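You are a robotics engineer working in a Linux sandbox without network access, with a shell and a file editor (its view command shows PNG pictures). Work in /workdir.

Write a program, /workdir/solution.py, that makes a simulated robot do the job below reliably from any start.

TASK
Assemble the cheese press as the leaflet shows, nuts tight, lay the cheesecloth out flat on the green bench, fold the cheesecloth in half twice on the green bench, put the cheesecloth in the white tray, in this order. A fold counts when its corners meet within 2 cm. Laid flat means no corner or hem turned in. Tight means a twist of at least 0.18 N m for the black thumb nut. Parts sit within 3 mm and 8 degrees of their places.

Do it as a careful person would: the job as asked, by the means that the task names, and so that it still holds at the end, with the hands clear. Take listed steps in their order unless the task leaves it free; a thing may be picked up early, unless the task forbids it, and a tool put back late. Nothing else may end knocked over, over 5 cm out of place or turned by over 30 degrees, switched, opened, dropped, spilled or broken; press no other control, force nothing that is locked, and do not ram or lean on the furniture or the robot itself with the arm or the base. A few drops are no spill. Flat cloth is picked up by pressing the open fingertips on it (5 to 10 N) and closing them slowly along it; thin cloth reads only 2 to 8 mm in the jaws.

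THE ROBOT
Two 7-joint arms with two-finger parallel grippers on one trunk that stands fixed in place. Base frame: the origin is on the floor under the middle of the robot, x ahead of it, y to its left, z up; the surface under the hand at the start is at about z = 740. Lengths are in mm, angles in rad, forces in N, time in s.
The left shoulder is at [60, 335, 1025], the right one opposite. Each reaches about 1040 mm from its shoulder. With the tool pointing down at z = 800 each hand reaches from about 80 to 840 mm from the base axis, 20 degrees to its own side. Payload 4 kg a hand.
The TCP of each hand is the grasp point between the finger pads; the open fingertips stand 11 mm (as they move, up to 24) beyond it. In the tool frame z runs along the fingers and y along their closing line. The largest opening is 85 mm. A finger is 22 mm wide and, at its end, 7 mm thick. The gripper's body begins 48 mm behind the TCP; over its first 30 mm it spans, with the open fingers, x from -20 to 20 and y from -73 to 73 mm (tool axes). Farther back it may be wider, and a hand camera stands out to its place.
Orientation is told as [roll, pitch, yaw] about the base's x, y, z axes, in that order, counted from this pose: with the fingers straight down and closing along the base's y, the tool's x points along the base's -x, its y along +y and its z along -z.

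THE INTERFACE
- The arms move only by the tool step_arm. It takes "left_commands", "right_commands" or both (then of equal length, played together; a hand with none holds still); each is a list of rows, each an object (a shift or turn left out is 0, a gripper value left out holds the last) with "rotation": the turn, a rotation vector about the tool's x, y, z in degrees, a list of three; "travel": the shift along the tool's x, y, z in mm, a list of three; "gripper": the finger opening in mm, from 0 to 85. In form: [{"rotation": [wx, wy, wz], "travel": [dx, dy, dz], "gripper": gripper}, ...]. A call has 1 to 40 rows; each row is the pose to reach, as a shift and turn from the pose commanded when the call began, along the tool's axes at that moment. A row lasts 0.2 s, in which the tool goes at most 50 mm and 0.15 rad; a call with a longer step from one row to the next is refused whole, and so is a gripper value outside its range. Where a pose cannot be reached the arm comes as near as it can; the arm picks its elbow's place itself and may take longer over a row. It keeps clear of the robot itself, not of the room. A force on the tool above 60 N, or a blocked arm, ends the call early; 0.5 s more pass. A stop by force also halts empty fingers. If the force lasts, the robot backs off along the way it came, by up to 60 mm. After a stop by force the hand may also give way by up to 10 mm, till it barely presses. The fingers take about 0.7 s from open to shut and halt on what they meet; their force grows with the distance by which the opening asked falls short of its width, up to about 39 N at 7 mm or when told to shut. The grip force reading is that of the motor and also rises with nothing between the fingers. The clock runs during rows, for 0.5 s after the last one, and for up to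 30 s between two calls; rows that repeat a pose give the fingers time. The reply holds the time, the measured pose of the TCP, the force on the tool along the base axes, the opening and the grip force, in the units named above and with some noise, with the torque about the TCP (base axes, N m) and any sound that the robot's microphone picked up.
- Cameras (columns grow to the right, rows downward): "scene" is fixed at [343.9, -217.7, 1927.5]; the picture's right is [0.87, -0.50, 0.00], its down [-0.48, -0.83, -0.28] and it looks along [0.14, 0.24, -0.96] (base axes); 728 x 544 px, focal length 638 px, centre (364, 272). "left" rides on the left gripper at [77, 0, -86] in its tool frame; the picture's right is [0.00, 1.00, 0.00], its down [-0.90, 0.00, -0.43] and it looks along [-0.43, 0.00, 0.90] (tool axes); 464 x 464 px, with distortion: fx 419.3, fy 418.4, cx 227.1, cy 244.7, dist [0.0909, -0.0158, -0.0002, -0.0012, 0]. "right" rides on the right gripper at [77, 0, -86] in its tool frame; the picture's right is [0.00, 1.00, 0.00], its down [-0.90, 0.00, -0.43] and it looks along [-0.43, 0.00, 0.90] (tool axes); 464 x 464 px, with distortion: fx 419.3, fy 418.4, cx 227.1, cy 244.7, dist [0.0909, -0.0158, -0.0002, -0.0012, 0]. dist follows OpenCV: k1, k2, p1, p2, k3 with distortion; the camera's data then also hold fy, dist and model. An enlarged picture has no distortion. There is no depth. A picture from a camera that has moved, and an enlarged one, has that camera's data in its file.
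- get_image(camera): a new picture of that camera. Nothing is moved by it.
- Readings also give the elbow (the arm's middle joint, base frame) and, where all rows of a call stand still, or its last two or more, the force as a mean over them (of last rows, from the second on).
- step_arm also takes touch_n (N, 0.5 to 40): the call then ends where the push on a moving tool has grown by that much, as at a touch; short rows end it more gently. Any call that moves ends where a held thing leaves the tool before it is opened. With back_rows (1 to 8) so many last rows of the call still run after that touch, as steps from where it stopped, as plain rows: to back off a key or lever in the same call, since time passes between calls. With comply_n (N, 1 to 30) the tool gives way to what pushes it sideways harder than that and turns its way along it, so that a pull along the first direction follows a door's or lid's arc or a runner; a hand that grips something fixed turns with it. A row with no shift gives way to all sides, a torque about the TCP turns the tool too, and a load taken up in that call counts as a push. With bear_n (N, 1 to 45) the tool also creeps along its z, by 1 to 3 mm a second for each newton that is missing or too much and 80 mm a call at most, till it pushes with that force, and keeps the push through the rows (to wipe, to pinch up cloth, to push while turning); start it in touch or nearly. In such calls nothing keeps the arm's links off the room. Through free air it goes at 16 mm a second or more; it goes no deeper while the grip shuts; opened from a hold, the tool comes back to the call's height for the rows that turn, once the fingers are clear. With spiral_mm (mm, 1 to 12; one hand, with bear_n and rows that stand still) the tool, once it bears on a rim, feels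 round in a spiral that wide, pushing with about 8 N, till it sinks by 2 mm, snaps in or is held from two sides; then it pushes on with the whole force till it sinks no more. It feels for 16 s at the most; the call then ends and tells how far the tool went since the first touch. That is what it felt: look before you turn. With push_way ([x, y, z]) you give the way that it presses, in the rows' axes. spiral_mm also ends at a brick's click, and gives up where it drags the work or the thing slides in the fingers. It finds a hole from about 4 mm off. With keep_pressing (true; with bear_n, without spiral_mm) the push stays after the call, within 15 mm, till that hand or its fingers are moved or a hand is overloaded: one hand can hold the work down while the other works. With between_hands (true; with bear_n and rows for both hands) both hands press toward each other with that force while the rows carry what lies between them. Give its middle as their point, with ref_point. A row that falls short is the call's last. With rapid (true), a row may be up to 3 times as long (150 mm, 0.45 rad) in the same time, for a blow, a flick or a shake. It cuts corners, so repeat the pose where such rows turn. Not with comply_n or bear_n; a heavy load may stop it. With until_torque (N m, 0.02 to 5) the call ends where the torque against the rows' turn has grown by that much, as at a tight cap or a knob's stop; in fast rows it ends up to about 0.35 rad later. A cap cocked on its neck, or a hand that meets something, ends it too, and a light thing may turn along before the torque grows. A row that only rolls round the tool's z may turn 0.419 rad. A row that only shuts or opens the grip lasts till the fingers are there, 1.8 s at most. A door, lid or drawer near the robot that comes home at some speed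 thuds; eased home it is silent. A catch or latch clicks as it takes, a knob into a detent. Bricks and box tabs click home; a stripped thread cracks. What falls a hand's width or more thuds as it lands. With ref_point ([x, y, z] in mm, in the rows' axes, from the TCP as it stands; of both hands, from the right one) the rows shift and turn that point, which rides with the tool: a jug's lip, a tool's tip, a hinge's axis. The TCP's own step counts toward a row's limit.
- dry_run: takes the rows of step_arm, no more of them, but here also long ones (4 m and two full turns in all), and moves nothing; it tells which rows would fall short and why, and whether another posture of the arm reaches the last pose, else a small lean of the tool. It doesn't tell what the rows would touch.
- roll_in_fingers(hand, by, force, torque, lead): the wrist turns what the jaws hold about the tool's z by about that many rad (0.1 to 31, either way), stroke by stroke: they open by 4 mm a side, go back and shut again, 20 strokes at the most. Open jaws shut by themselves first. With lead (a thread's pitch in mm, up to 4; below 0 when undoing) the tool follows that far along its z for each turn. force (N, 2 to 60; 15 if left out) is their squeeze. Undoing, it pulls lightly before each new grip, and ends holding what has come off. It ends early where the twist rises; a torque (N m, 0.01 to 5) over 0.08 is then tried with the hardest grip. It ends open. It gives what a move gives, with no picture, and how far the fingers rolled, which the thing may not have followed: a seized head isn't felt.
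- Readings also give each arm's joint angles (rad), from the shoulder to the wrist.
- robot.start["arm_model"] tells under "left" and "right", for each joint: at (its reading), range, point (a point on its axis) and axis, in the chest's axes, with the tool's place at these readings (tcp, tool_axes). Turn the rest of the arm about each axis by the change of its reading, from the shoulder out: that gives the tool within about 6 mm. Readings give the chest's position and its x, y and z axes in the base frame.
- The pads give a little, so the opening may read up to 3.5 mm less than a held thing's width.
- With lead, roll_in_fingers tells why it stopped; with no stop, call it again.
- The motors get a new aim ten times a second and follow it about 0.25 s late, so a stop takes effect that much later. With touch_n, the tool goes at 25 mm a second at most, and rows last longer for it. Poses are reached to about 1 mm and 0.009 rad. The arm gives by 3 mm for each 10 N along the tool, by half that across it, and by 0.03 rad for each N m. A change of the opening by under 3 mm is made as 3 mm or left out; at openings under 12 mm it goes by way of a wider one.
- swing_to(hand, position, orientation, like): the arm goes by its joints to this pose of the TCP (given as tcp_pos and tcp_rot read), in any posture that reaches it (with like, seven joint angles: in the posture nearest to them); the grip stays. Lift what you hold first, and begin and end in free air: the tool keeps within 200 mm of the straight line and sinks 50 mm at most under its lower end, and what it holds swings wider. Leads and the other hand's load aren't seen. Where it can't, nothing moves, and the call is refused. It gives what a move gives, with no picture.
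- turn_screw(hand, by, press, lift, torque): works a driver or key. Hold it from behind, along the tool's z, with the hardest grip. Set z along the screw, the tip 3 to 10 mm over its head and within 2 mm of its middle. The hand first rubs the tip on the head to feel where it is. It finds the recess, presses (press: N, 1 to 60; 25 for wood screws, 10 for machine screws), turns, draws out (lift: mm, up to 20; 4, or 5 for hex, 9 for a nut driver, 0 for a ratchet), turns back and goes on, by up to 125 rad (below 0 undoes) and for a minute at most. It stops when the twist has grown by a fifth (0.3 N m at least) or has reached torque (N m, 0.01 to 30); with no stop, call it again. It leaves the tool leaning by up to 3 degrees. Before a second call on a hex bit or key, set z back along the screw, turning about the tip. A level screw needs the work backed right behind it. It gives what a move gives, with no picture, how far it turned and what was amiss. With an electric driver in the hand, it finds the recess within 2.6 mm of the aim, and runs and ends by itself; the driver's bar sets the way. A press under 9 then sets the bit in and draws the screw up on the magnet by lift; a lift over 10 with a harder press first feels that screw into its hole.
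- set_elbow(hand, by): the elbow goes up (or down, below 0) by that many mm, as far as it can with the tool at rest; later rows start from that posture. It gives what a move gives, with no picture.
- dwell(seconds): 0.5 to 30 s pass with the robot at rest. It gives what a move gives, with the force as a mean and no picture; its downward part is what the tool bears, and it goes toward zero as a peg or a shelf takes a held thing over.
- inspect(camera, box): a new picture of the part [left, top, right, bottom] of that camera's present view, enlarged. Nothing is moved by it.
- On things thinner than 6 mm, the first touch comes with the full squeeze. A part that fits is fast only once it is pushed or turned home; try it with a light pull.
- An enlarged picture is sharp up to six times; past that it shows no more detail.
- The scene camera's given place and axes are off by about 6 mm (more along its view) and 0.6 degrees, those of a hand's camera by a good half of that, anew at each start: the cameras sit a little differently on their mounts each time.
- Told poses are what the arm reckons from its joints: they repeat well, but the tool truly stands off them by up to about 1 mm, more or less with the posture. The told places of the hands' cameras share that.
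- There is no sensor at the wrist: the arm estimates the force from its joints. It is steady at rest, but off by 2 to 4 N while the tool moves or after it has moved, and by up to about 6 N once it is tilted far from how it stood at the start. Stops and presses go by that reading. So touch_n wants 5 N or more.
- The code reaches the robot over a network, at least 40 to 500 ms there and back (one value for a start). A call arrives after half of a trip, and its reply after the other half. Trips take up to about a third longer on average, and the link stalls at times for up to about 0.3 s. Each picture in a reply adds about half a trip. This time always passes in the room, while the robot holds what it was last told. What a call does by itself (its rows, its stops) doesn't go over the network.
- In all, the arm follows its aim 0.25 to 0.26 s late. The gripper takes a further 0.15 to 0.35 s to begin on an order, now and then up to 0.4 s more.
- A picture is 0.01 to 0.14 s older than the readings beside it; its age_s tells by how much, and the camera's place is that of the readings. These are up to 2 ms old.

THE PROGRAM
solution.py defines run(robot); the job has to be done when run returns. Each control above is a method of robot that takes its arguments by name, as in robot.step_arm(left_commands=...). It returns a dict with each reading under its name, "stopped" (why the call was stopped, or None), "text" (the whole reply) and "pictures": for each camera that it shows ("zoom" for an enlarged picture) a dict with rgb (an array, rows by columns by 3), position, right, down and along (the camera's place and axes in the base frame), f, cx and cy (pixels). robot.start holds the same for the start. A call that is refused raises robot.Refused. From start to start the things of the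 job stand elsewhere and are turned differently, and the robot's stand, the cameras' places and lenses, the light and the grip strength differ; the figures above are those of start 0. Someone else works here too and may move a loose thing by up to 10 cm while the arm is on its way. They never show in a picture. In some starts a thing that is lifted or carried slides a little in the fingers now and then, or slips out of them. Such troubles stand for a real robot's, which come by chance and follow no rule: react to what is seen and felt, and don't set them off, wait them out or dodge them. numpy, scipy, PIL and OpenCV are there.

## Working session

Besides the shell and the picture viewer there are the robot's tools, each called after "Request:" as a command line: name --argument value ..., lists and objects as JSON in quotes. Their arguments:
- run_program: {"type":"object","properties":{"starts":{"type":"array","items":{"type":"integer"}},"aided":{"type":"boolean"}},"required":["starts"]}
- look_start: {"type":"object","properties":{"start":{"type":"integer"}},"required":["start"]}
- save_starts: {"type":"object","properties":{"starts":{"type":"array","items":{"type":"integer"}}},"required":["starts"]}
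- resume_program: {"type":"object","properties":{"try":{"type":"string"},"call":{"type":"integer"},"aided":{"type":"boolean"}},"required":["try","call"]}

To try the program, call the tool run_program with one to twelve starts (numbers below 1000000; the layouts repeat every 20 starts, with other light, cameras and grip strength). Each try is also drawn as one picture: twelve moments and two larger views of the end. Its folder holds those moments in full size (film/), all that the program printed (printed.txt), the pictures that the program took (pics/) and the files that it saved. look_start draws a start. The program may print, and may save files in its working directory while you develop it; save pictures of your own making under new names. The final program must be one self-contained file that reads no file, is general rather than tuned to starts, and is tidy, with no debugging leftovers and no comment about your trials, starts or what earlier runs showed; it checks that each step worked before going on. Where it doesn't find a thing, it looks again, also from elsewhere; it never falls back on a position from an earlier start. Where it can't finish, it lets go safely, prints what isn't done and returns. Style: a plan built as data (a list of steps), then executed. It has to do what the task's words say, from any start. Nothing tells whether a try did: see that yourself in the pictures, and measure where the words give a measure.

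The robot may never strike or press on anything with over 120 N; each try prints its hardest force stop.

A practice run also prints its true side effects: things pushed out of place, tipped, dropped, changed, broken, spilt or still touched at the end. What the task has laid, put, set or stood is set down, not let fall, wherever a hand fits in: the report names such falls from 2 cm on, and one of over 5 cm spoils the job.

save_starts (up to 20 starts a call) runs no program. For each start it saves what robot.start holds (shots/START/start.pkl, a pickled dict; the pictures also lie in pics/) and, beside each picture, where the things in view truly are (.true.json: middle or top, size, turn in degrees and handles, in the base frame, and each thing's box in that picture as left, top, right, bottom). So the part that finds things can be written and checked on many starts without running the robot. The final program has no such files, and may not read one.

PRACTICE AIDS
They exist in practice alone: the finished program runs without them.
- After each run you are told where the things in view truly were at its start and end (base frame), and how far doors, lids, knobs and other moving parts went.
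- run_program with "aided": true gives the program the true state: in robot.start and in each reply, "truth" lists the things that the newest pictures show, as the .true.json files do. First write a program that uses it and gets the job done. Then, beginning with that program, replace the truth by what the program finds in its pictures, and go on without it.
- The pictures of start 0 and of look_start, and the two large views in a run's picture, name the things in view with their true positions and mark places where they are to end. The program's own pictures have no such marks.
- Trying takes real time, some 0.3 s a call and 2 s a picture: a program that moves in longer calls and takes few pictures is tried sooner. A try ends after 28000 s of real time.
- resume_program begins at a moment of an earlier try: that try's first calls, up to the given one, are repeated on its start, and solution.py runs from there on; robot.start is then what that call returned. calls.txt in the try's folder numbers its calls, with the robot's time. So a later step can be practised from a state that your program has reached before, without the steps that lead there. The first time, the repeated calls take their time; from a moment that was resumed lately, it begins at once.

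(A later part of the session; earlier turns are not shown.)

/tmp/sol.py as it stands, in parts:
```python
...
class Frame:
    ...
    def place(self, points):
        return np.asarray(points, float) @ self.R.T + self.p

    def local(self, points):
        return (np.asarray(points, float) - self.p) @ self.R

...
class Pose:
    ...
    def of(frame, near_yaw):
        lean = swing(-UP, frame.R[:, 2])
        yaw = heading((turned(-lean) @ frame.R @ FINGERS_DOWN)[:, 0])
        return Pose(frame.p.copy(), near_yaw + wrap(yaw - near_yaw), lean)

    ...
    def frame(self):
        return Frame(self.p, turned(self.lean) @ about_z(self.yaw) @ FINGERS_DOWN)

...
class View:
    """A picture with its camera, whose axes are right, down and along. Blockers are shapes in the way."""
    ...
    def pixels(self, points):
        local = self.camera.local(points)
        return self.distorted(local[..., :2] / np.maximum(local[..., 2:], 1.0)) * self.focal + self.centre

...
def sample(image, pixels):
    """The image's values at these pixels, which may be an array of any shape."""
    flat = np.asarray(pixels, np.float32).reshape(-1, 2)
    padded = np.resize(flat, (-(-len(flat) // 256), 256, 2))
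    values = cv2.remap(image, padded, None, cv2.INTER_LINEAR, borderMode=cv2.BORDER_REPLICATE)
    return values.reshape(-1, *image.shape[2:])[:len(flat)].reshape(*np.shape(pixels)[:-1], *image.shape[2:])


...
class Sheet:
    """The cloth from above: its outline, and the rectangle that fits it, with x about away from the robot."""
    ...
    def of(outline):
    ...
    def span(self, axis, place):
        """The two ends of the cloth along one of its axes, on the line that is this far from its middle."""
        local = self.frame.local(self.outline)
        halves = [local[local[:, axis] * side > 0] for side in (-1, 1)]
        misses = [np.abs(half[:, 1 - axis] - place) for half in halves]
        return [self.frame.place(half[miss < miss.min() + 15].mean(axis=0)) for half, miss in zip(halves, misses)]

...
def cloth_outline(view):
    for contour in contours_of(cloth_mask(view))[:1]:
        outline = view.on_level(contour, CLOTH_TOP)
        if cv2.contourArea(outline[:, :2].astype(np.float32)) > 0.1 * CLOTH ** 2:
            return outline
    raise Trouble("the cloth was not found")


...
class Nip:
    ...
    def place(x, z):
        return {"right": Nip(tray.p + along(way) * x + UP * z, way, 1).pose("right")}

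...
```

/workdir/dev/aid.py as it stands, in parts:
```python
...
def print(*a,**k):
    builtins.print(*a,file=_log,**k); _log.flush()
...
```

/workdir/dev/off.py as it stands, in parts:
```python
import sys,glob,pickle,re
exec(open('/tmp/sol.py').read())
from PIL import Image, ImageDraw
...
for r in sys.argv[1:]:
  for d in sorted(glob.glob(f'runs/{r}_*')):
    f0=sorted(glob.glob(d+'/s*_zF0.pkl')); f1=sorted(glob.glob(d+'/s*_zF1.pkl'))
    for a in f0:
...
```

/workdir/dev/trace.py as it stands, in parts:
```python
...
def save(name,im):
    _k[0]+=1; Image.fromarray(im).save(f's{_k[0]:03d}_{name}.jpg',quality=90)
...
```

View /workdir/v/a.png

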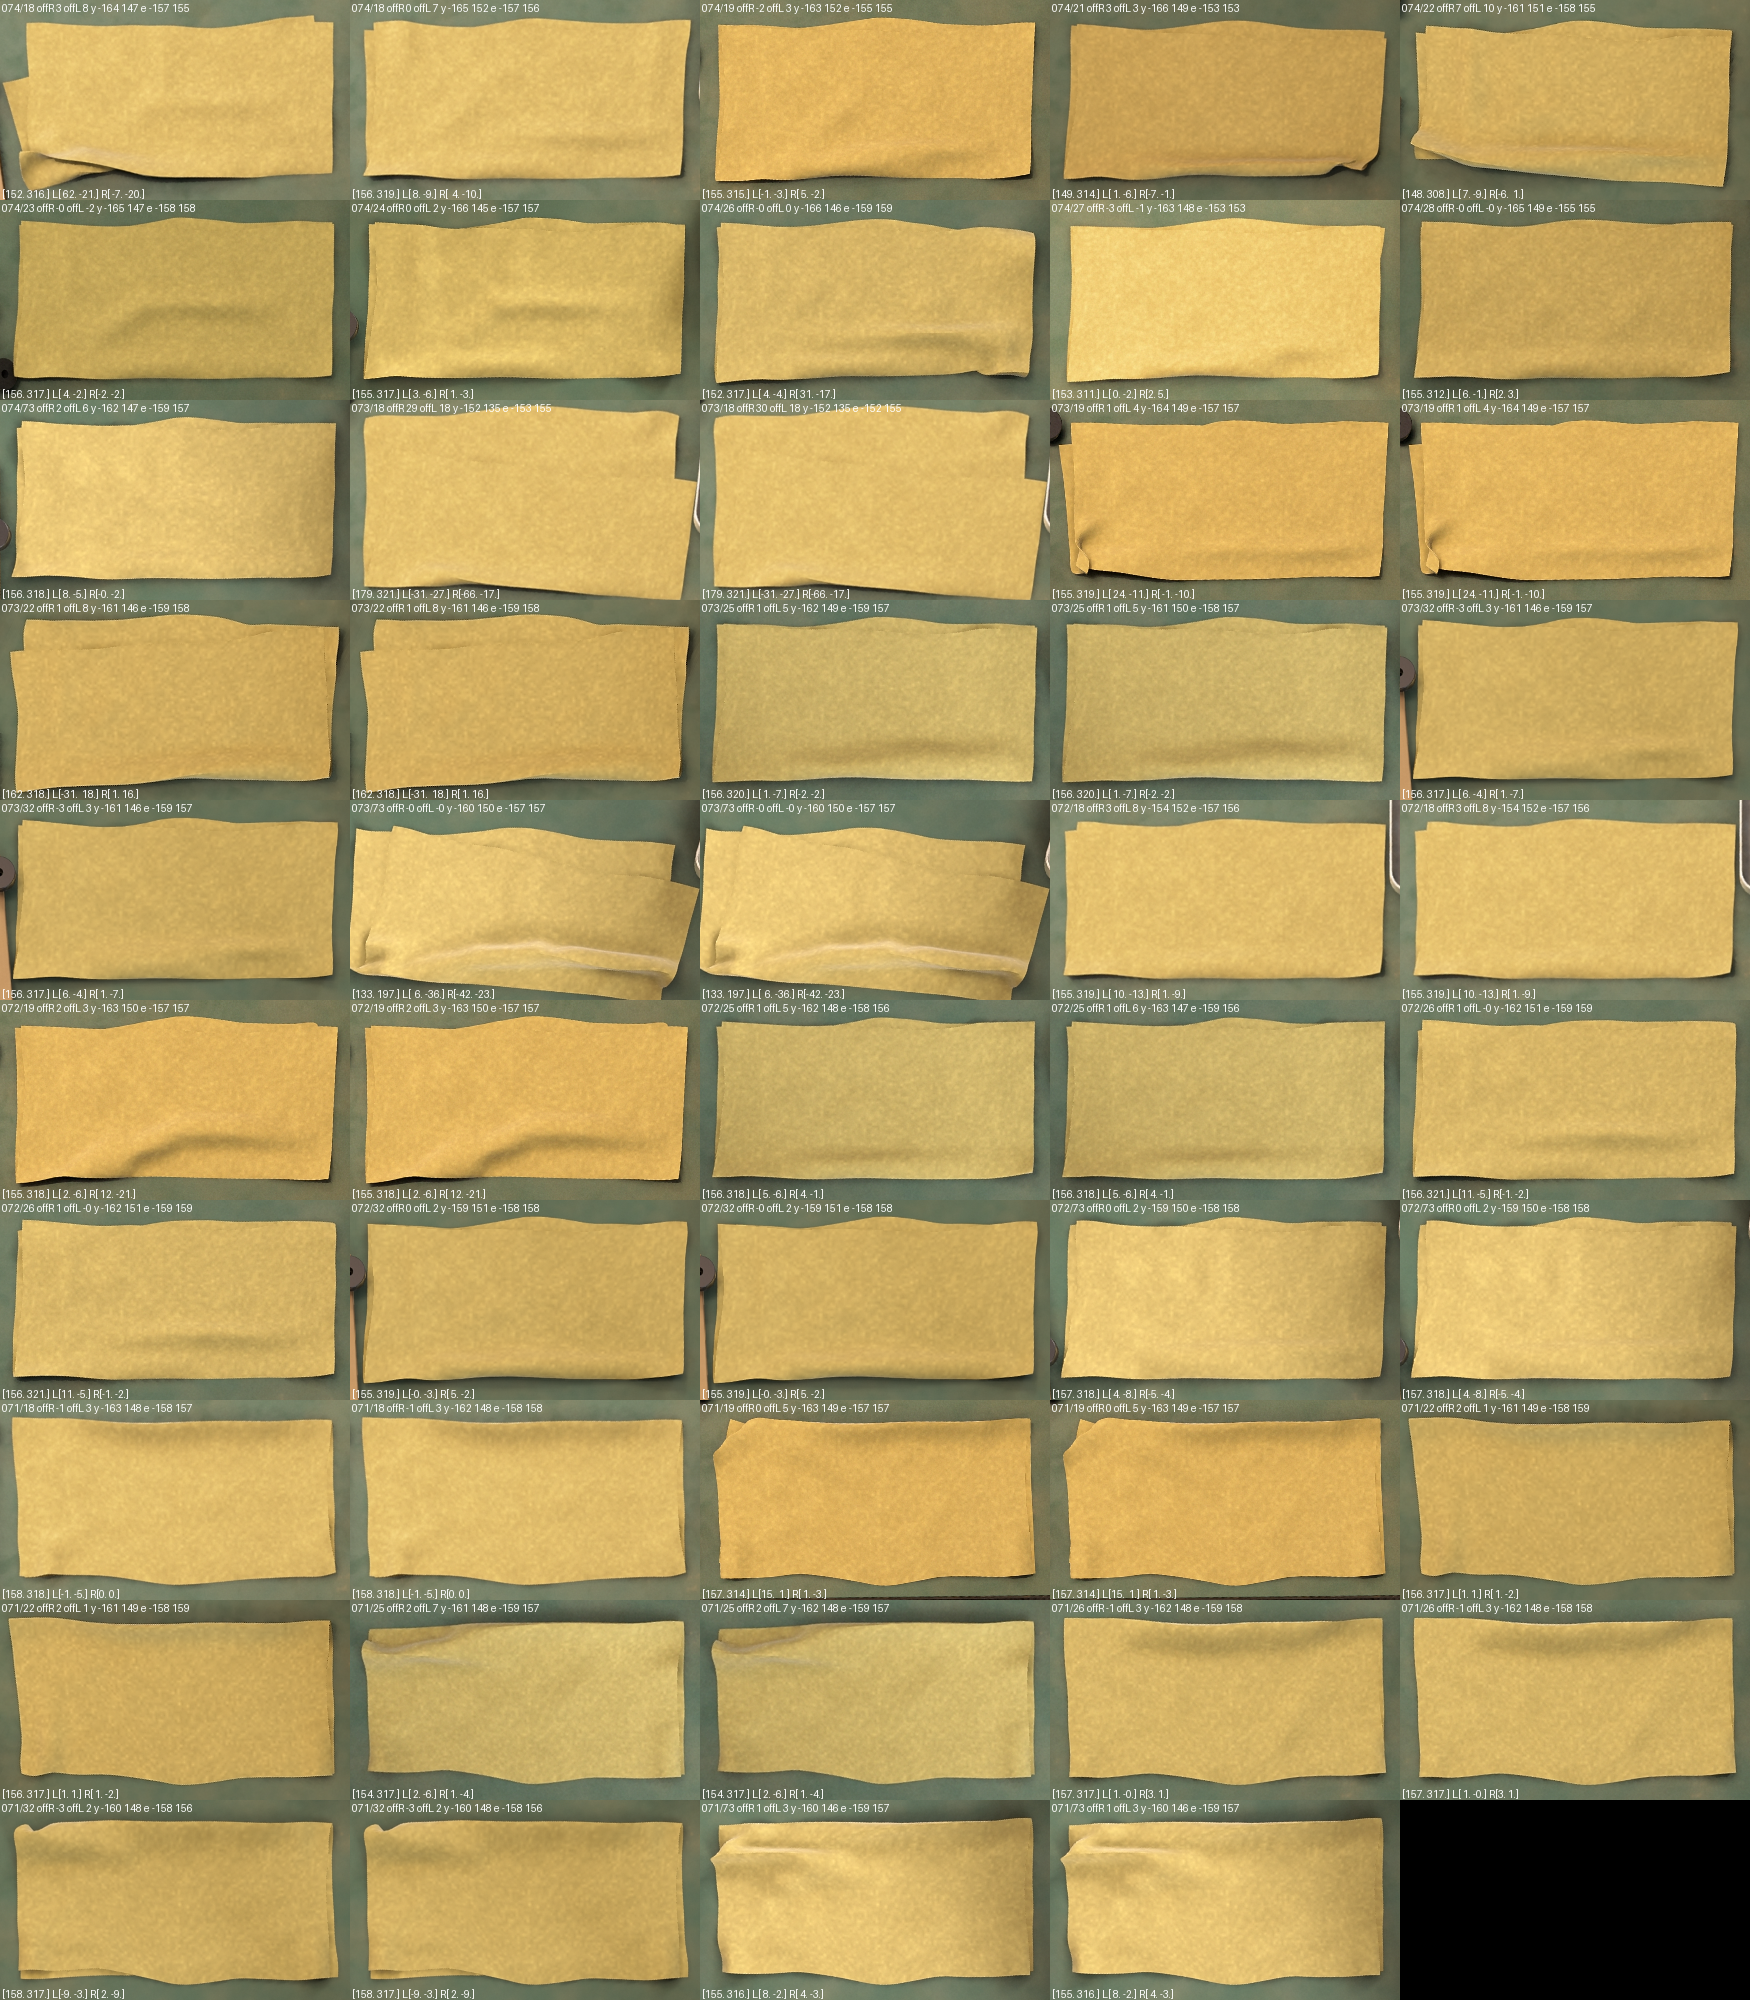

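```bash
cd /workdir; cat > dev/off2.py <<'E'
import sys,glob,pickle,re
exec(open('/tmp/sol.py').read())
np.set_printoptions(precision=1,suppress=True,linewidth=200)
rows=[]
for r in sys.argv[1:]:
  for d in sorted(glob.glob(f'runs/{r}_*')):
    f0=sorted(glob.glob(d+'/s*_zF0.pkl')); f1=sorted(glob.glob(d+'/s*_zF1.pkl')); seen=set()
    for a in f0:
        b=[x for x in f1 if x>a][:1]
        if not b or b[0] in seen: continue
        seen.add(b[0])
        pic,m,K=pickle.load(open(a,'rb')); pic1,m1,K1=pickle.load(open(b[0],'rb'))
        sheet=Sheet.of(cloth_outline(View(pic,m1)))
        if sheet.size.min()<302: continue
        L=sheet.frame.local(K); C=sheet.frame.local(sheet.corners)
        tr,tl=(L[0,0]+L[3,0])/2,(L[1,0]+L[2,0])/2
        cr,cl=(C[0,0]+C[3,0])/2,(C[1,0]+C[2,0])/2
        sp=lambda y: sheet.frame.local(np.mean(sheet.span(0,y),axis=0))[0]
        row=[cr-tr,cl-tl,sp(-130)-tr,sp(130)-tl,-tr,-tl]+[sp(y) for y in(-130,-90,-50,0,50,90,130)]
        rows.append(row); print(d[5:],np.array(row),(C-L)[:,:2].ravel())
rows=np.array(rows); print(rows.mean(0),rows.std(0))
E
python3 dev/off2.py 074; python3 dev/off2.py 073 072 071; ls runs/074_start205 | tail -5; grep -n "mounts\[" dev/[1-9]0_*.py dev/[1-9]5_*.py | cut -c1-200
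```

```text
074_start18 [ 2.2  3.1  1.   6.3 -1.1  2.8  2.1  1.2 -2.2 -2.6  2.4  1.5  3.5] [ 0.9  2.8  0.8 -2.2  5.5 -5.5  3.5  3.2]
074_start18 [ 1.9  3.3 -0.3  4.  -6.9  2.7  6.6  2.4 -1.7 -2.7 -0.3  0.5  1.3] [-0.4  2.4  1.6 -3.9  5.1 -3.3  4.3  2.1]
074_start19 [-1.2  0.7 -2.6  0.2 -8.8  0.6  6.2  3.5 -1.5 -2.9 -0.2  0.3 -0.5] [-3.9  1.5 -3.  -3.7  4.3 -2.6  1.6  2.1]
074_start21 [ 1.5  1.7  0.9  1.7 -1.8 -1.8  2.7  1.3 -3.1 -3.1  1.2  2.8  3.5] [-2.4  6.5 -2.1 -1.7  5.5 -1.   5.5  6.6]
074_start22 [ 5.3  5.7  4.5  8.1  1.9  3.9  2.6  1.7 -2.4 -3.   2.   1.6  4.2] [ 2.3 -1.1  2.2 -6.6  9.2 -6.8  8.3 -1.3]
074_start23 [-1.9 -2.9 -2.1 -4.2 -5.1 -5.6  2.9  2.  -2.4 -3.2  1.5  1.8  1.4] [-3.4  3.5 -4.6  2.7 -1.2 -1.4 -0.4  1.2]
074_start24 [ 0.6  0.3 -1.2 -0.5 -4.3 -1.3  3.1  1.8 -2.6 -2.9  1.7  1.8  0.8] [-0.3  6.5 -2.4  3.2  3.   0.9  1.5  4.9]
074_start26 [-2.1 -0.6 -2.5 -1.9 -5.7 -5.   3.2  1.9 -2.5 -2.9  0.6  1.9  3.1] [-1.7  4.3 -1.2  2.3  0.1  2.1 -2.4  4.2]
074_start27 [-4.9 -3.9 -5.  -3.5 -7.7 -6.3  2.6  1.6 -3.5 -3.3  1.7  2.9  2.8] [-8.6  4.3 -7.5 -2.5 -0.2 -1.2 -1.2  6.1]
074_start28 [-1.8 -1.7 -2.4 -2.3 -5.6 -5.4  3.2  1.9 -2.8 -3.2  0.9  2.6  3.1] [-5.3  4.2 -5.7 -0.2  2.4 -1.6  1.8  5.2]
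074_start73 [ 0.3  3.   0.5  4.1 -2.6  1.4  3.1  1.7 -1.9 -2.8  1.7  1.   2.6] [ 0.8  0.   1.3 -2.4  4.6 -2.7 -0.1  1.1]
[ 0.   0.8 -0.8  1.1 -4.3 -1.3  3.5  1.9 -2.4 -3.   1.2  1.7  2.3] [2.6 2.8 2.4 3.9 3.  3.6 1.4 0.6 0.6 0.2 0.8 0.8 1.3]
073_start19 [ 0.9  1.6 -0.8  1.6 -4.5  0.4  3.7  1.6 -2.7 -3.   1.5  2.   1.2] [ 0.3  1.   0.5 -1.5  2.8 -0.8  1.6  0.3]
073_start22 [ 0.1 -0.5 -1.   5.5 -3.   4.5  2.1  0.1 -5.2 -2.4  4.8  4.6  1. ] [-1.1 -0.5 -1.7  0.1  0.7  0.3  1.4 -1.3]
073_start25 [ 1.7  2.  -0.1  2.9 -3.4  1.5  3.3  1.9 -2.2 -3.1  1.7  1.5  1.4] [ 0.7 -0.5  1.3 -2.2  2.7 -4.1  2.6  0.6]
073_start32 [-0.5 -0.6 -4.6  0.8 -8.8 -2.6  4.2  1.6 -2.1 -3.   1.8  1.3  3.4] [ 1.8 -3.4 -3.5 -2.3  2.3 -0.5 -2.8  1.6]
073_start73 [-0.5 -2.6 -1.  -2.6 -4.8 -2.2  3.8  2.4 -2.1 -3.   2.1  0.8 -0.4] [-0.2  0.6 -5.2 -1.1 -0.1 -4.8 -0.8 -2.7]
072_start18 [ 3.   3.2  2.1  5.  -3.6  4.1  5.7  2.5 -2.4 -3.5  1.   1.   0.9] [ 1.  -2.5  0.7 -6.7  5.8 -8.2  4.9 -3.1]
072_start19 [ 0.8  1.8 -0.2  1.1 -3.4 -0.8  3.2  1.2 -3.1 -3.2  2.   2.6  1.9] [ 0.1  0.6  0.2 -1.6  3.4 -0.2  1.5  0.5]
072_start25 [ 1.2  2.1 -0.3  3.7 -2.9  0.9  2.5  1.2 -2.6 -2.9  2.2  2.   2.8] [ 0.8 -0.   1.5 -2.5  2.8 -4.3  1.6  0.2]
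072_start26 [ 0.3 -0.4 -0.4 -2.4 -3.6 -4.5  3.2  1.1 -2.8 -2.3  1.4  1.5  2.1] [ 1.3 -0.3 -0.3 -0.6 -0.5 -1.8 -0.7  0.1]
072_start32 [ 0.5 -0.7 -1.4 -0.7 -5.  -1.5  3.6  1.  -2.1 -2.8  2.2  1.4  0.8] [ 0.  -1.7 -2.4 -2.9  1.  -3.2  1.  -4.7]
072_start73 [ 0.4 -2.5 -1.  -1.2 -4.5 -0.6  3.5  2.2 -2.  -3.2  1.8  0.6 -0.6] [-0.1  0.8 -3.3 -1.6 -1.8 -3.2  0.8 -2.6]
071_start18 [-0.5 -0.3 -2.5  0.6 -6.5 -1.2  4.   2.1 -2.2 -3.4  1.   1.5  1.8] [-0.6 -0.2 -0.9 -0.8  0.3 -1.8 -0.4  0.8]
071_start19 [ 0.9  3.2 -1.1  2.7 -4.   2.1  2.9  1.5 -2.  -3.   1.8  1.6  0.6] [ 0.3  0.7  0.7 -0.8  5.7 -0.6  1.4  1.8]
071_start22 [ 0.4 -0.6 -0.3 -1.  -3.3 -3.5  3.   1.7 -2.6 -3.2  1.   1.7  2.5] [-0.4 -0.4 -1.9 -0.1  0.8  1.   1.2 -1. ]
071_start25 [ 1.3  3.1 -0.3  5.4 -3.2  2.3  2.9  1.6 -2.2 -3.2  2.3  1.5  3. ] [ 0.6 -0.   2.5 -4.   3.8 -5.8  2.   0.3]
071_start26 [-2.2  0.6 -3.3  0.2 -5.9 -1.   2.6  1.5 -2.6 -2.9  1.9  2.   1.2] [-1.7  0.1  0.3  0.2  0.9  2.5 -2.8  3.1]
071_start32 [-0.1 -0.8 -4.9  0.1 -8.7 -2.   3.8  1.4 -2.1 -3.   2.2  1.2  2.1] [ 1.6 -2.8 -3.5 -3.1  2.  -0.1 -1.7  0.8]
071_start73 [ 0.5 -2.7 -0.3  0.8 -3.9 -1.7  3.6  2.2 -1.9 -3.4  2.1  1.1  2.5] [ 0.   0.5 -3.  -0.8 -2.5 -5.6  1.  -1.8]
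[ 0.4  0.3 -1.2  1.2 -4.6 -0.3  3.4  1.6 -2.5 -3.   1.9  1.7  1.6] [1.1 1.9 1.6 2.4 1.7 2.4 0.8 0.6 0.7 0.3 0.8 0.8 1.1]
pics
printed.txt
s01_z.pkl
s01_z.png
solution.py
dev/40_press.py:78:            frame = fit(views, BASE.shape, frame, vec(8, 8, 0.3, 1e-3, 1e-3, 0.1), (14, 10, 6, 4, 3, 2, 2), job.mounts["left"])
dev/40_press.py:80:                job.mounts["left"][:] = 0
dev/50_cloth.py:110:        view.remount(job.mounts["scene"])
dev/35_job.py:29:        return View(picture, self.mounts[hand], [(fingers(self.arms.gap(hand)), self.arms.tool(hand))])
dev/35_job.py:37:        return View(reply["pictures"]["zoom"], self.mounts["scene"])
dev/35_job.py:42:        self.overview = View(self.arms.call("get_image", camera="scene")["pictures"]["scene"], self.mounts["scene"])
dev/35_job.py:47:        self.scene.remount(self.mounts["scene"])
dev/35_job.py:55:        self.mounts["scene"] = least_squares(misses, np.zeros(6), x_scale=MOUNT_DOUBT).x
dev/35_job.py:56:        self.scene.remount(self.mounts["scene"])
```

```bash
cd /workdir; cat > dev/off3.py <<'E'
import sys,glob,pickle,re
exec(open('/tmp/sol.py').read())
np.set_printoptions(precision=1,suppress=True,linewidth=200)
for d in('runs/074_start205','runs/074_start219'):
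    print(sorted(glob.glob(d+'/s*.pkl')),sorted(glob.glob(d+'/pics/*png'))[-4:])
    for a in sorted(glob.glob(d+'/s*.pkl')):
        pic,m,K=pickle.load(open(a,'rb'))
        sheet=Sheet.of(cloth_outline(View(pic,m))); print(a,m,(sheet.corners-K)[:,:2].ravel(),K[:,2])
E
python3 dev/off3.py; sed -n 60,100p dev/40_press.py; grep -n "add_landmark" dev/[1-9]*_*.py
```

```text
['runs/074_start205/s01_z.pkl'] ['runs/074_start205/pics/260_scene.png', 'runs/074_start205/pics/261_scene.png', 'runs/074_start205/pics/262_zoom.png', 'runs/074_start205/pics/265_left.png']
runs/074_start205/s01_z.pkl [-0.4  0.7 -1.2 -0.  -0.  -0. ] [ 8.7  5.6 -2.2  1.2  1.4  0.2  0.4  2.9] [741. 741. 741. 741.]
['runs/074_start219/s01_z.pkl'] ['runs/074_start219/pics/278_scene.png', 'runs/074_start219/pics/279_scene.png', 'runs/074_start219/pics/280_zoom.png', 'runs/074_start219/pics/283_left.png']
runs/074_start219/s01_z.pkl [ 0.1 -1.2  7.9 -0.   0.   0. ] [-0.2  0.6 -1.8 -1.4  0.7 -0.3 -3.3 -0.3] [741. 741. 741. 741.]
    frame, rating = max(choices, key=lambda choice: choice[1])
    if rating > 0.5:
        job.base = Frame(at_height(frame.p, BENCH), about_z(frame.yaw))
    return rating > 0.5


def find_base(job):
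    """Finds the base from afar and then from above. The first time, this also calibrates the cameras."""
    for seen in find_from_afar(job.survey(), BASE, *PRESS_AREA)[:2]:
        centre = easy_yaw("left", seen.p)
        view = look_from(job, over(seen.p + along(centre) * -20, 965))
        view.blockers += [(part.kind.shape, seen @ Frame(vec(x, 0, part.seat))) for part, x in job.fitted]
        frame, rating = find_nearby(view, BASE, seen, 45)
        if rating < 0.35:
            continue
        if job.base is None:
            views = [view] + [look_from(job, over(frame.p - along(yaw) * 20, height, yaw), height=945)
                              for yaw, height in ((centre + 2.1, 945), (centre - 2.1, 965))]
            frame = fit(views, BASE.shape, frame, vec(8, 8, 0.3, 1e-3, 1e-3, 0.1), (14, 10, 6, 4, 3, 2, 2), job.mounts["left"])
            if agreement(views, BASE.shape, frame) < 0.55:
                job.mounts["left"][:] = 0
                continue
            job.add_landmark(seen.place(UP * 23), frame.place(UP * 23))
        elif wrap(frame.yaw - job.base.yaw) ** 2 > (PI / 2) ** 2:
            frame = frame @ Frame(np.zeros(3), about_z(PI))
        job.base = frame
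        return
    raise Trouble("the base was not found")


def inspect_press(job, x=0.0):
    """A picture of the press from above the place x, with the base's place checked."""
    for _ in range(2):
        spot = job.base.place(vec(x, 0, 0))
        yaw = nearest_yaw(job.base.yaw + PI / 2, easy_yaw("left", spot), PI)
        view = with_press(job, look_from(job, over(spot + along(yaw) * -15, 960, yaw), height=950))
        if sight_base(job, view, slack=3.0):
            return view
        find_base(job)
    raise Trouble("the base cannot be made out")

dev/35_job.py:45:    def add_landmark(self, seen, true):
dev/40_press.py:82:            job.add_landmark(seen.place(UP * 23), frame.place(UP * 23))
dev/40_press.py:198:                job.add_landmark(job.scene.on_level(job.scene.pixels(seen.place(top)), frame.place(top)[2]), frame.place(top))
dev/50_cloth.py:109:                job.add_landmark(job.scene.on_level(pixel, CLOTH_TOP), true)
```

```bash
cd /workdir; cat > dev/off4.py <<'E'
import sys,glob,pickle,re
exec(open('/tmp/sol.py').read())
from PIL import Image, ImageDraw
tiles=[]
def rect(v,sh,w,l,s=1.):
    g=np.stack(np.meshgrid(np.arange(w,-w,-s),np.arange(l,-l,-s),0,indexing='ij'),-1)[:,:,0]
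    return sample(v.rgb,v.pixels(sh.frame.place(g)))
for tag in('F0','F2','T'):
  for n in(19,27,28,73,18):
    a=sorted(glob.glob(f'runs/074_start{n}/s*_z{tag}.pkl'))[-1]
    pic,m,K=pickle.load(open(a,'rb')); v=View(pic,m); sh=Sheet.of(cloth_outline(v))
    w,s=(190,1.) if tag=='F0' else (95,.5)
    im=Image.fromarray(rect(v,sh,w,w,s)); dr=ImageDraw.Draw(im); dr.text((2,2),f'{n} {tag}',fill='white')
    L=sh.frame.local(K)
    for i,l in enumerate(L): 
        u=((w-l[1])/s,(w-l[0])/s); dr.ellipse([u[0]-2,u[1]-2,u[0]+2,u[1]+2],outline='red'); dr.text(u,str(i),fill='blue')
    if tag=='F0': dr.polygon([((w-l[1])/s,(w-l[0])/s) for l in L],outline='red')
    tiles.append(im)
W=Image.new('RGB',(380*5,380*3))
for i,t in enumerate(tiles): W.paste(t,(380*(i%5),380*(i//5)))
W.save('v/a.png')
E
python3 dev/off4.py; cat dev/main_h3.py | head -40
```

```text
N=startno()
VAR={18:{'inset':34},19:{'inset':34},22:{'inset':5,'lean':0.15},26:{'inset':34},32:{'inset':5,'lean':0.15},73:{'inset':24},25:{'inset':24}}
A=VAR.get(N,{}); print('V',A)
PATHS={'A':LAY_DOWN,
 'B':((-224,137,1),(-154,112,1),(-50,45,1),(-12,12,1),(0,8,1)),
 'C':((-235,160,1),(-190,135,1),(-150,100,1),(-95,42,1),(-60,14,1),(0,8,1)),
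 'D':((-235,160,0),(-190,135,0),(-150,100,0.2),(-95,42,0.7),(-60,14,1),(0,8,1))}
ORDER={18:'ABCD',19:'CDAB',22:'BADC',26:'DCBA',32:'CABD',73:'ACDB',25:'BDAC'}.get(N,'ABCD')
def check_holding(job):
    if caller() in('pinch',) or caller()=='fold_over': print(' g',*[job.arms.gap(h) for h in job.pinched_at])
    _ch(job)
_pl=Arms.play
def _play(self,paths,grips=None,**o):
    if grips==[0]*3: print(' g0',*[self.gap(h) for h in paths])
    return _pl(self,paths,grips,**o)
Arms.play=_play
_ld=lay_down
def lay_down(job,end,grips):
    second=caller(3)=='fold_again'; cam=[h for h in grips if grips[h][1]==1][0]
    for i,p in enumerate(ORDER):
        if i: carry(job,ridge_at(end,grips,-60,90,0.5),speed=130)
        if second and i==0: zs(job,'hang',cam)
        _ld(job,end,grips,PATHS[p])
        r=job.arms.call('get_image',camera='scene'); D=end.local(truecorners())
        if second:
            zs(job,'down'+str(i),cam)
            print(' ',p,spreadof(D),'x',I(D[:,0]),'y',I(D[:,1]-D[:,1].mean()),'z',I(D[:,2]+2))
        else: print(' ',p,'miss',I(D[3]-D[0]),I(D[2]-D[1]))
def open_along(job,*a): _oa(job,*a)
def f1(job):
    try: fold_once(job)
    except Spoilt as t: print('F1 SPOILT',t)
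PLAN[10].action=f1
def f2(job):
    try: fold_again(job,**A)
    except Spoilt as t: print('F2 SPOILT',t)
PLAN[11].action=f2
for s in PLAN[9:]: s.tries=2
PLAN[9].tries=3
if 'mock' in os.getcwd():
```

View /workdir/v/a.png

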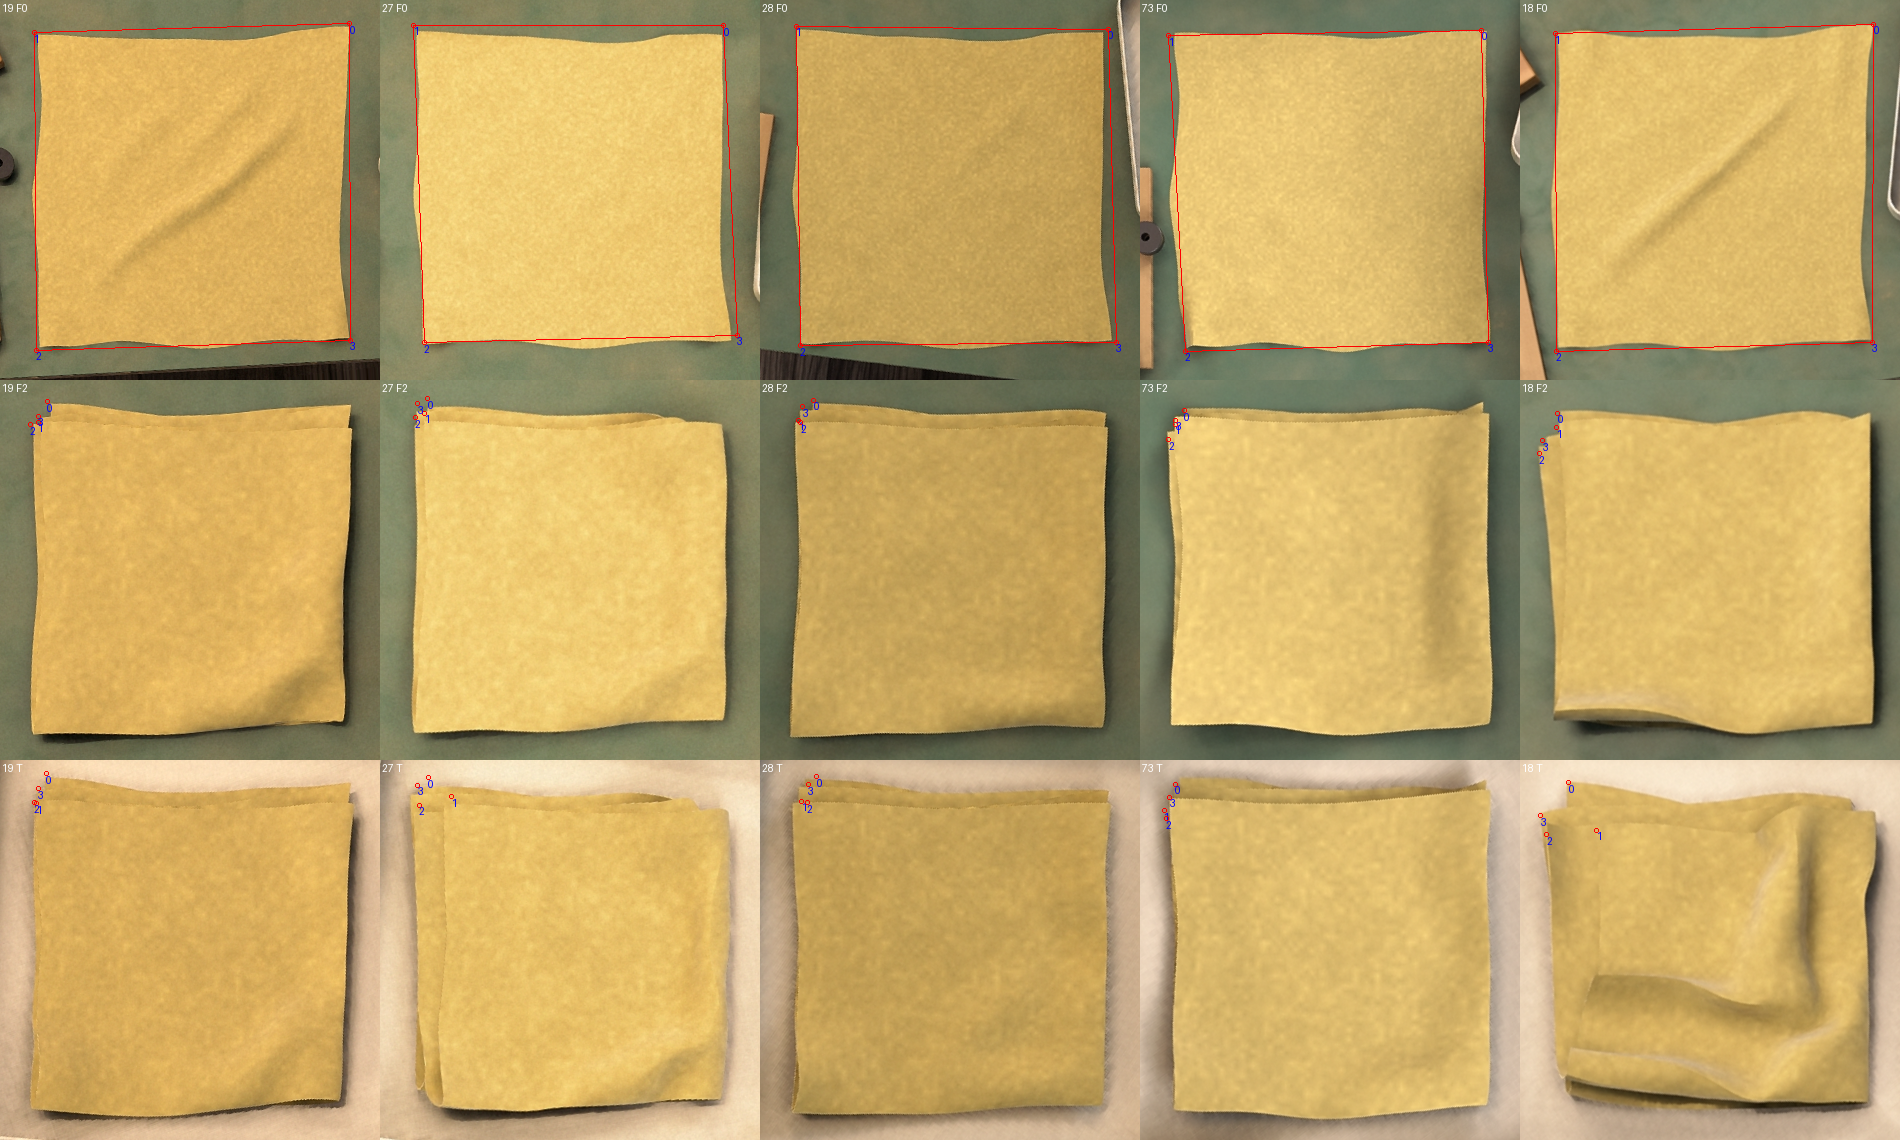

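```bash
cd /workdir; for n in 18 19 27 28 73 26; do echo "# $n"; grep '^  [AEFG] \|^F2\|^T \|far' runs/074_start$n/log.txt; grep -A3 '^F2' runs/074_start$n/log.txt | grep '^ g' | tr '\n' ' '; done; cat dev/10_core.py | sed -n 95,330p
```

```text
# 18
 far right
  F 27/29 x [-1, -3, -11, -10] y [9, -4, -16, -9]
  G 25/26 x [-3, -5, -10, -10] y [17, 1, -7, -3]
  A 25/26 x [-3, -2, -12, -10] y [13, 3, -10, -6]
  E 22/23 x [-3, -3, -12, -10] y [7, 1, -12, -6]
F2 [155, 161] SPREAD 22/24 x [10, 3, -10, -3] y [-4, -4, 5, 3] z [1, 4, 9, 1]
T [154, 158] SPREAD 29/31 x [16, -7, -9, 0] y [-3, -17, 8, 11] z [5, 8, 18, 5]
 g 7.0 # 19
 far left
  G 14/16 x [2, -5, -4, -5] y [16, 3, 4, 6]
  A 16/17 x [3, -2, -5, -2] y [16, 1, 2, 7]
  E 11/12 x [1, -1, -5, -2] y [9, 2, 0, 4]
  F 14/15 x [2, -2, -6, -2] y [8, -3, -4, 0]
F2 [160, 156] SPREAD 14/15 x [7, -3, -4, 0] y [-4, 0, 4, 0] z [1, 7, 7, 1]
T [161, 156] SPREAD 16/17 x [9, -6, -5, 2] y [-4, 1, 2, 0] z [5, 11, 10, 5]
 g 7.6 # 27
 far right
  G 12/13 x [5, 3, -1, 3] y [18, 9, 8, 15]
  A 14/15 x [4, 2, -3, -1] y [17, 7, 6, 14]
  E 7/9 x [5, 4, 0, -1] y [11, 10, 7, 11]
  F 12/14 x [5, 4, -1, 0] y [15, 7, 5, 13]
F2 [157, 156] SPREAD 11/13 x [5, -2, -5, 2] y [-3, -2, 3, 2] z [1, 6, 7, 3]
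T [156, 154] SPREAD 18/18 x [7, -3, -7, 3] y [1, -11, 5, 6] z [5, 7, 14, 7]
 g 10.5 # 28
  #83 step_arm: stops so far: 1 | stopped in row 16 (left hand): the arm was blocked (arm near the other arm)
  #84 step_arm: stops so far: 1
  #85 step_arm: stops so far: 1
  #86 step_arm: stops so far: 1
  #87 swing_to: stops so far: 1
  #88 swing_to: stops so far: 1
  #93 swing_to: stops so far: 1
  #94 step_arm: stops so far: 1
  #96 swing_to: stops so far: 1
  #97 swing_to: stops so far: 1
  #98 swing_to: stops so far: 1
  #99 step_arm: stops so far: 1
  #100 step_arm: stops so far: 1
  #101 step_arm: stops so far: 1
  #102 step_arm: stops so far: 1
  #103 step_arm: stops so far: 1
  #104 step_arm: stops so far: 1
 far left
  #106 step_arm: stops so far: 1
  #107 step_arm: stops so far: 1
  A 17/18 x [7, -2, -4, -2] y [16, 6, 2, 11]
  #109 step_arm: stops so far: 1
  #110 step_arm: stops so far: 1
  #111 step_arm: stops so far: 1
  E 12/13 x [3, -2, -4, -1] y [9, 6, -1, 9]
  #113 step_arm: stops so far: 1
  #114 step_arm: stops so far: 1
  #115 step_arm: stops so far: 1
  F 15/16 x [3, -2, -5, -1] y [11, 4, -2, 11]
  #117 step_arm: stops so far: 1
  #118 step_arm: stops so far: 1
  #119 step_arm: stops so far: 1
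  G 14/16 x [4, -4, -3, -2] y [17, 6, 4, 12]
  #121 step_arm: stops so far: 1
  #122 step_arm: stops so far: 1
  #123 step_arm: stops so far: 1
  #124 swing_to: stops so far: 1
  #125 swing_to: stops so far: 1
F2 [161, 155] SPREAD 13/14 x [6, -4, -5, 3] y [-5, 3, 2, 1] z [1, 7, 6, 5]
  #130 swing_to: stops so far: 1
  #131 step_arm: stops so far: 1
  #132 step_arm: stops so far: 1
  #133 step_arm: stops so far: 1
  #134 step_arm: stops so far: 1
  #135 step_arm: stops so far: 1
  #136 step_arm: stops so far: 1
  #137 step_arm: stops so far: 1
  #138 step_arm: stops so far: 1
  #139 step_arm: stops so far: 1
  #140 step_arm: stops so far: 1
  #141 swing_to: stops so far: 1
T [160, 155] SPREAD 15/16 x [7, -5, -6, 3] y [-4, 3, 1, 0] z [5, 11, 10, 9]
# 73
 far left
  E 18/20 x [3, -4, -7, -9] y [0, -5, -14, -8]
  F 15/17 x [2, -2, -7, -2] y [-4, -5, -15, -5]
  G 17/18 x [-2, -6, -10, -7] y [3, -4, -12, -4]
  A 16/18 x [-2, -5, -8, -5] y [4, -3, -11, -1]
F2 [160, 159] SPREAD 17/18 x [7, 0, -8, 2] y [-4, 0, 4, 0] z [1, 7, 8, 1]
T [163, 157] SPREAD 18/19 x [9, -4, -8, 3] y [-3, 2, 1, 0] z [5, 11, 10, 5]
 g 3.5 # 26
 far left
  F 23/28 x [4, 14, 0, 0] y [1, 10, -7, -5]
  G 20/22 x [0, 10, -1, -3] y [7, 13, 0, -1]
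  A 24/27 x [6, 16, 1, -2] y [11, 14, -2, -1]
  E 28/30 x [3, 16, -1, -3] y [6, 15, -4, -4]
F2 [158, 163] SPREAD 28/29 x [3, 12, -7, -8] y [0, -12, 5, 7] z [2, 1, 15, 9]
  #143 step_arm: stops so far: 1, the hardest at 60 N | stopped in row 3 (right hand): the force on the tool passed its limit at 60 N (the readings are from after the stop)
  #144 step_arm: stops so far: 1, the hardest at 60 N
  #145 step_arm: stops so far: 1, the hardest at 60 N
  #146 step_arm: stops so far: 1, the hardest at 60 N
  #147 step_arm: stops so far: 1, the hardest at 60 N
  #148 step_arm: stops so far: 1, the hardest at 60 N
  #149 step_arm: stops so far: 1, the hardest at 60 N
  #150 step_arm: stops so far: 1, the hardest at 60 N
  #151 step_arm: stops so far: 1, the hardest at 60 N | stopped in row 3 (right hand): the held thing left the tool
  #152 step_arm: stops so far: 1, the hardest at 60 N
  #153 step_arm: stops so far: 1, the hardest at 60 N
  #154 step_arm: stops so far: 1, the hardest at 60 N
  #155 step_arm: stops so far: 1, the hardest at 60 N
  #156 step_arm: stops so far: 1, the hardest at 60 N
  #157 step_arm: stops so far: 1, the hardest at 60 N
  #158 step_arm: stops so far: 1, the hardest at 60 N
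  #159 step_arm: stops so far: 1, the hardest at 60 N
  #160 step_arm: stops so far: 1, the hardest at 60 N
  #161 step_arm: stops so far: 1, the hardest at 60 N
  #162 step_arm: stops so far: 1, the hardest at 60 N
  #163 swing_to: stops so far: 1, the hardest at 60 N
  #166 swing_to: stops so far: 1, the hardest at 60 N
  #167 step_arm: stops so far: 1, the hardest at 60 N
  #168 step_arm: stops so far: 2, the hardest at 60 N | stopped in row 3 (right hand): the force on the tool passed its limit at 60 N (the readings are from after the stop)
  #169 step_arm: stops so far: 2, the hardest at 60 N
  #170 step_arm: stops so far: 2, the hardest at 60 N
  #171 step_arm: stops so far: 2, the hardest at 60 N
  #172 step_arm: stops so far: 2, the hardest at 60 N
  #173 step_arm: stops so far: 2, the hardest at 60 N
  #174 step_arm: stops so far: 2, the hardest at 60 N
  #175 step_arm: stops so far: 2, the hardest at 60 N
  #176 step_arm: stops so far: 2, the hardest at 60 N
  #177 step_arm: stops so far: 2, the hardest at 60 N | stopped in row 4 (right hand): the held thing left the tool
  #178 step_arm: stops so far: 2, the hardest at 60 N
  #179 step_arm: stops so far: 2, the hardest at 60 N
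  #180 step_arm: stops so far: 2, the hardest at 60 N
  #181 step_arm: stops so far: 2, the hardest at 60 N | stopped in row 4 (right hand): the held thing left the tool
  #182 step_arm: stops so far: 2, the hardest at 60 N
  #183 step_arm: stops so far: 2, the hardest at 60 N
  #184 step_arm: stops so far: 2, the hardest at 60 N
  #185 step_arm: stops so far: 2, the hardest at 60 N
  #186 step_arm: stops so far: 2, the hardest at 60 N
        return (np.asarray(points, float) - self.p) @ self.R

    def nudged(self, step):
        return Frame(self.p + step[:3], turned(step[3:6]) @ self.R)

    @property
    def yaw(self):
        return heading(self.R[:, 0])

    @property
    def tilt(self):
        return math.acos(min(1.0, abs(self.R[2, 2])))


@dataclass
class Pose:
    """A tool pose. Its yaw is not wrapped: 0 and 2 pi are the two ends of the wrist's travel."""
    p: np.ndarray
    yaw: float = PI
    lean: np.ndarray = field(default_factory=lambda: np.zeros(3))

    @staticmethod
    def of(frame, near_yaw):
        lean = swing(-UP, frame.R[:, 2])
        yaw = heading((turned(-lean) @ frame.R @ FINGERS_DOWN)[:, 0])
        return Pose(frame.p.copy(), near_yaw + wrap(yaw - near_yaw), lean)

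    @property
    def frame(self):
        return Frame(self.p, turned(self.lean) @ about_z(self.yaw) @ FINGERS_DOWN)

    def shifted(self, shift):
        return Pose(self.p + shift, self.yaw, self.lean)

    def at(self, z):
        return Pose(at_height(self.p, z), self.yaw, self.lean)

    def toward(self, other, share):
        return Pose(self.p + (other.p - self.p) * share, self.yaw + (other.yaw - self.yaw) * share,
                    self.lean + (other.lean - self.lean) * share)


def shoulder(hand):
    return vec(60.0, 335.0 * SIDE[hand], 1025.0)


def easy_yaw(hand, point):
    """The yaw at which the wrist is in the middle of its travel over this point."""
    return PI + heading(point - shoulder(hand))


def nearest_yaw(yaw, wanted, period=2 * PI):
    return wanted + wrap(yaw - wanted, period)


def stretch(hand, pose):
    """How far the wrist is from the shoulder in this pose."""
    return norm(pose.p - 310 * pose.frame.R[:, 2] - shoulder(hand))


def within_reach(hand, pose):
    """The pose, leaning toward the shoulder or away from it as far as the arm needs."""
    inward = np.cross(UP, unit(at_height(shoulder(hand) - pose.p, 0)))
    way = inward if stretch(hand, pose) > 500 else -inward
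    for angle in np.arange(0, 1.2, 0.02):
        leaning = Pose(pose.p, pose.yaw, pose.lean + way * angle)
        if 248 < stretch(hand, leaning) < 724:
            break
    return leaning


# ---------------------------------------------------------------- the arms

class Arms:
    """Moves the two arms in base-frame poses and keeps their latest readings."""

    def __init__(self, robot):
        self.robot = robot
        self.reading = robot.start
        self.aim = {}
        for hand in HANDS:
            self.resync(hand)

    def call(self, name, **arguments):
        try:
            reply = getattr(self.robot, name)(**arguments)
        except self.robot.Refused as refusal:
            raise Trouble(f"{name} was refused: {refusal}") from refusal
        if "left_tcp_pos" in reply:
            self.reading = reply
        return reply

    def tool(self, hand):
        turn = Rotation.from_euler("xyz", self.reading[hand + "_tcp_rot"]).as_matrix()
        return Frame(vec(*self.reading[hand + "_tcp_pos"]), turn @ FINGERS_DOWN)

    def joints(self, hand):
        return vec(*self.reading[hand + "_joint angles"])

    def gap(self, hand):
        return float(self.reading[hand + "_finger_gap"])

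    def force(self, hand):
        return vec(*self.reading.get(hand + "_mean force", self.reading[hand + "_ft_force"]))

    def resync(self, hand):
        """Takes the measured pose as the aim. The last joint tells how far the wrist is wound."""
        tool = self.tool(hand)
        self.aim[hand] = Pose.of(tool, easy_yaw(hand, tool.p) - SIDE[hand] * self.joints(hand)[6])

    def rows(self, hand, poses, grips=None):
        start = self.aim[hand].frame.inverse()
        rows = []
        for i, pose in enumerate(poses):
            step = start @ pose.frame
            rows.append({"travel": step.p.tolist(), "rotation": np.degrees(rotvec_of(step.R)).tolist()})
            if grips is not None and grips[i] is not None:
                rows[-1]["gripper"] = float(grips[i])
        return rows

    def play(self, paths, grips=None, **options):
        """Runs one pose a row for each hand in paths. Returns why it was stopped, or None."""
        for first in range(0, len(next(iter(paths.values()))), 40):
            part = slice(first, first + 40)
            commands = {hand + "_commands": self.rows(hand, path[part], grips and grips[part])
                        for hand, path in paths.items()}
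            reply = self.call("step_arm", **commands, **options)
            stopped = reply["stopped"] or ("out of reach" if "out of reach" in reply["text"] else None)
            for hand, path in paths.items():
                self.aim[hand] = path[part][-1]
                if stopped or "bear_n" in options:
                    self.resync(hand)
            if stopped:
                return stopped
        return None

    def trace(self, routes, speed):
        """Cuts routes (equally many way poses for each hand) into rows."""
        paths = {hand: [] for hand in routes}
        here = {hand: self.aim[hand] for hand in routes}
        for goals in zip(*routes.values()):
            count = 1
            for hand, goal in zip(routes, goals):
                turn = abs(goal.yaw - here[hand].yaw) + norm(goal.lean - here[hand].lean)
                count = max(count, math.ceil(norm(goal.p - here[hand].p) / (0.2 * speed)), math.ceil(turn / 0.14))
            for hand, goal in zip(routes, goals):
                paths[hand] += [here[hand].toward(goal, (i + 1) / count) for i in range(count)]
                here[hand] = goal
        return paths

    def move_both(self, routes, speed=230.0, grip=None, rest=0, **options):
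        paths = self.trace(routes, speed)
        paths = {hand: path + path[-1:] * rest for hand, path in paths.items()}
        count = len(next(iter(paths.values())))
        return self.play(paths, None if grip is None else [grip] * count, **options)

    def move(self, hand, *route, **options):
        return self.move_both({hand: route}, **options)

    def grip(self, hand, opening):
        return self.play({hand: [self.aim[hand]] * 2}, [opening] * 2)

    def settle(self, hand, pose):
        """Goes to the pose and takes out what the readings show of the remaining error."""
        self.move(hand, pose, speed=100)
        for _ in range(3):
            tool, aim = Pose.of(self.tool(hand), pose.yaw), self.aim[hand]
            if norm((tool.p - pose.p)[:2]) < 0.3 and abs(tool.yaw - pose.yaw) < 0.003:
                return
            self.move(hand, Pose(aim.p + pose.p - tool.p, aim.yaw + pose.yaw - tool.yaw, aim.lean))

    def lower(self, hand, z, touch=7.0, speed=25.0):
        """Feels its way straight down to z. Returns how far above z it ended."""
        self.move(hand, self.aim[hand].at(z), speed=speed, touch_n=touch)
        return self.tool(hand).p[2] - z

    def press_down(self, paths, force, grips=None, **options):
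        """Runs the paths while the hands push down with this force."""
        frame = self.aim[next(iter(paths))].frame
        return self.play(paths, grips, bear_n=force, push_way=(frame.R.T @ -UP).tolist(), **options)

    def crossing(self, hand, pose, height):
        """A route to the pose that goes up to this height, across and down."""
        here = self.aim[hand]
        top = [here.at(max(here.p[2], height)), pose.at(max(pose.p[2], height))]
        return [within_reach(hand, way) for way in top] + [pose]

    def travel(self, hand, pose, height=TRAVEL_Z, **options):
        stopped = self.move(hand, *self.crossing(hand, pose, height), **options)
        if stopped and norm(self.tool(hand).p - pose.p) > 8:
            raise Trouble(f"the {hand} hand did not get through: {stopped}")

    def swing(self, hand, pose):
        """Goes to the pose by the joints, through free air, and ends with the elbow a little outward."""
        bearing = SIDE[hand] * heading(pose.p - shoulder(hand))
        twist = SIDE[hand] * (pose.yaw - easy_yaw(hand, pose.p))
        turn = Rotation.from_matrix(pose.frame.R @ FINGERS_DOWN).as_euler("xyz")
        self.call("swing_to", hand=hand, position=pose.p.tolist(), orientation=turn.tolist(),
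                  like=[-bearing - 0.5, 0.6, -0.7, 1.4, 0.35, 1.3, -twist - 0.3])
        self.resync(hand)

    def rise(self, height, hands=HANDS):
        low = [hand for hand in hands if self.aim[hand].p[2] < height - 5]
        if low:
            self.move_both({hand: [within_reach(hand, self.aim[hand].at(height))] for hand in low})

    def park(self, hands=HANDS):
        """Takes the arms out of the scene camera's way."""
        spots = {hand: Pose(vec(400, 620 * SIDE[hand], 1020), PI + 0.7 * SIDE[hand]) for hand in hands}
        away = [hand for hand in hands if norm(self.aim[hand].p - spots[hand].p) > 8]
        self.rise(TRAVEL_Z, away)
        for hand in sorted(away, key=lambda hand: self.aim[hand].p[0]):
            try:
                self.swing(hand, spots[hand])
            except Trouble:
                self.move(hand, within_reach(hand, self.aim[hand].shifted(vec(0, 200 * SIDE[hand], 0))))
                self.swing(hand, spots[hand])
```

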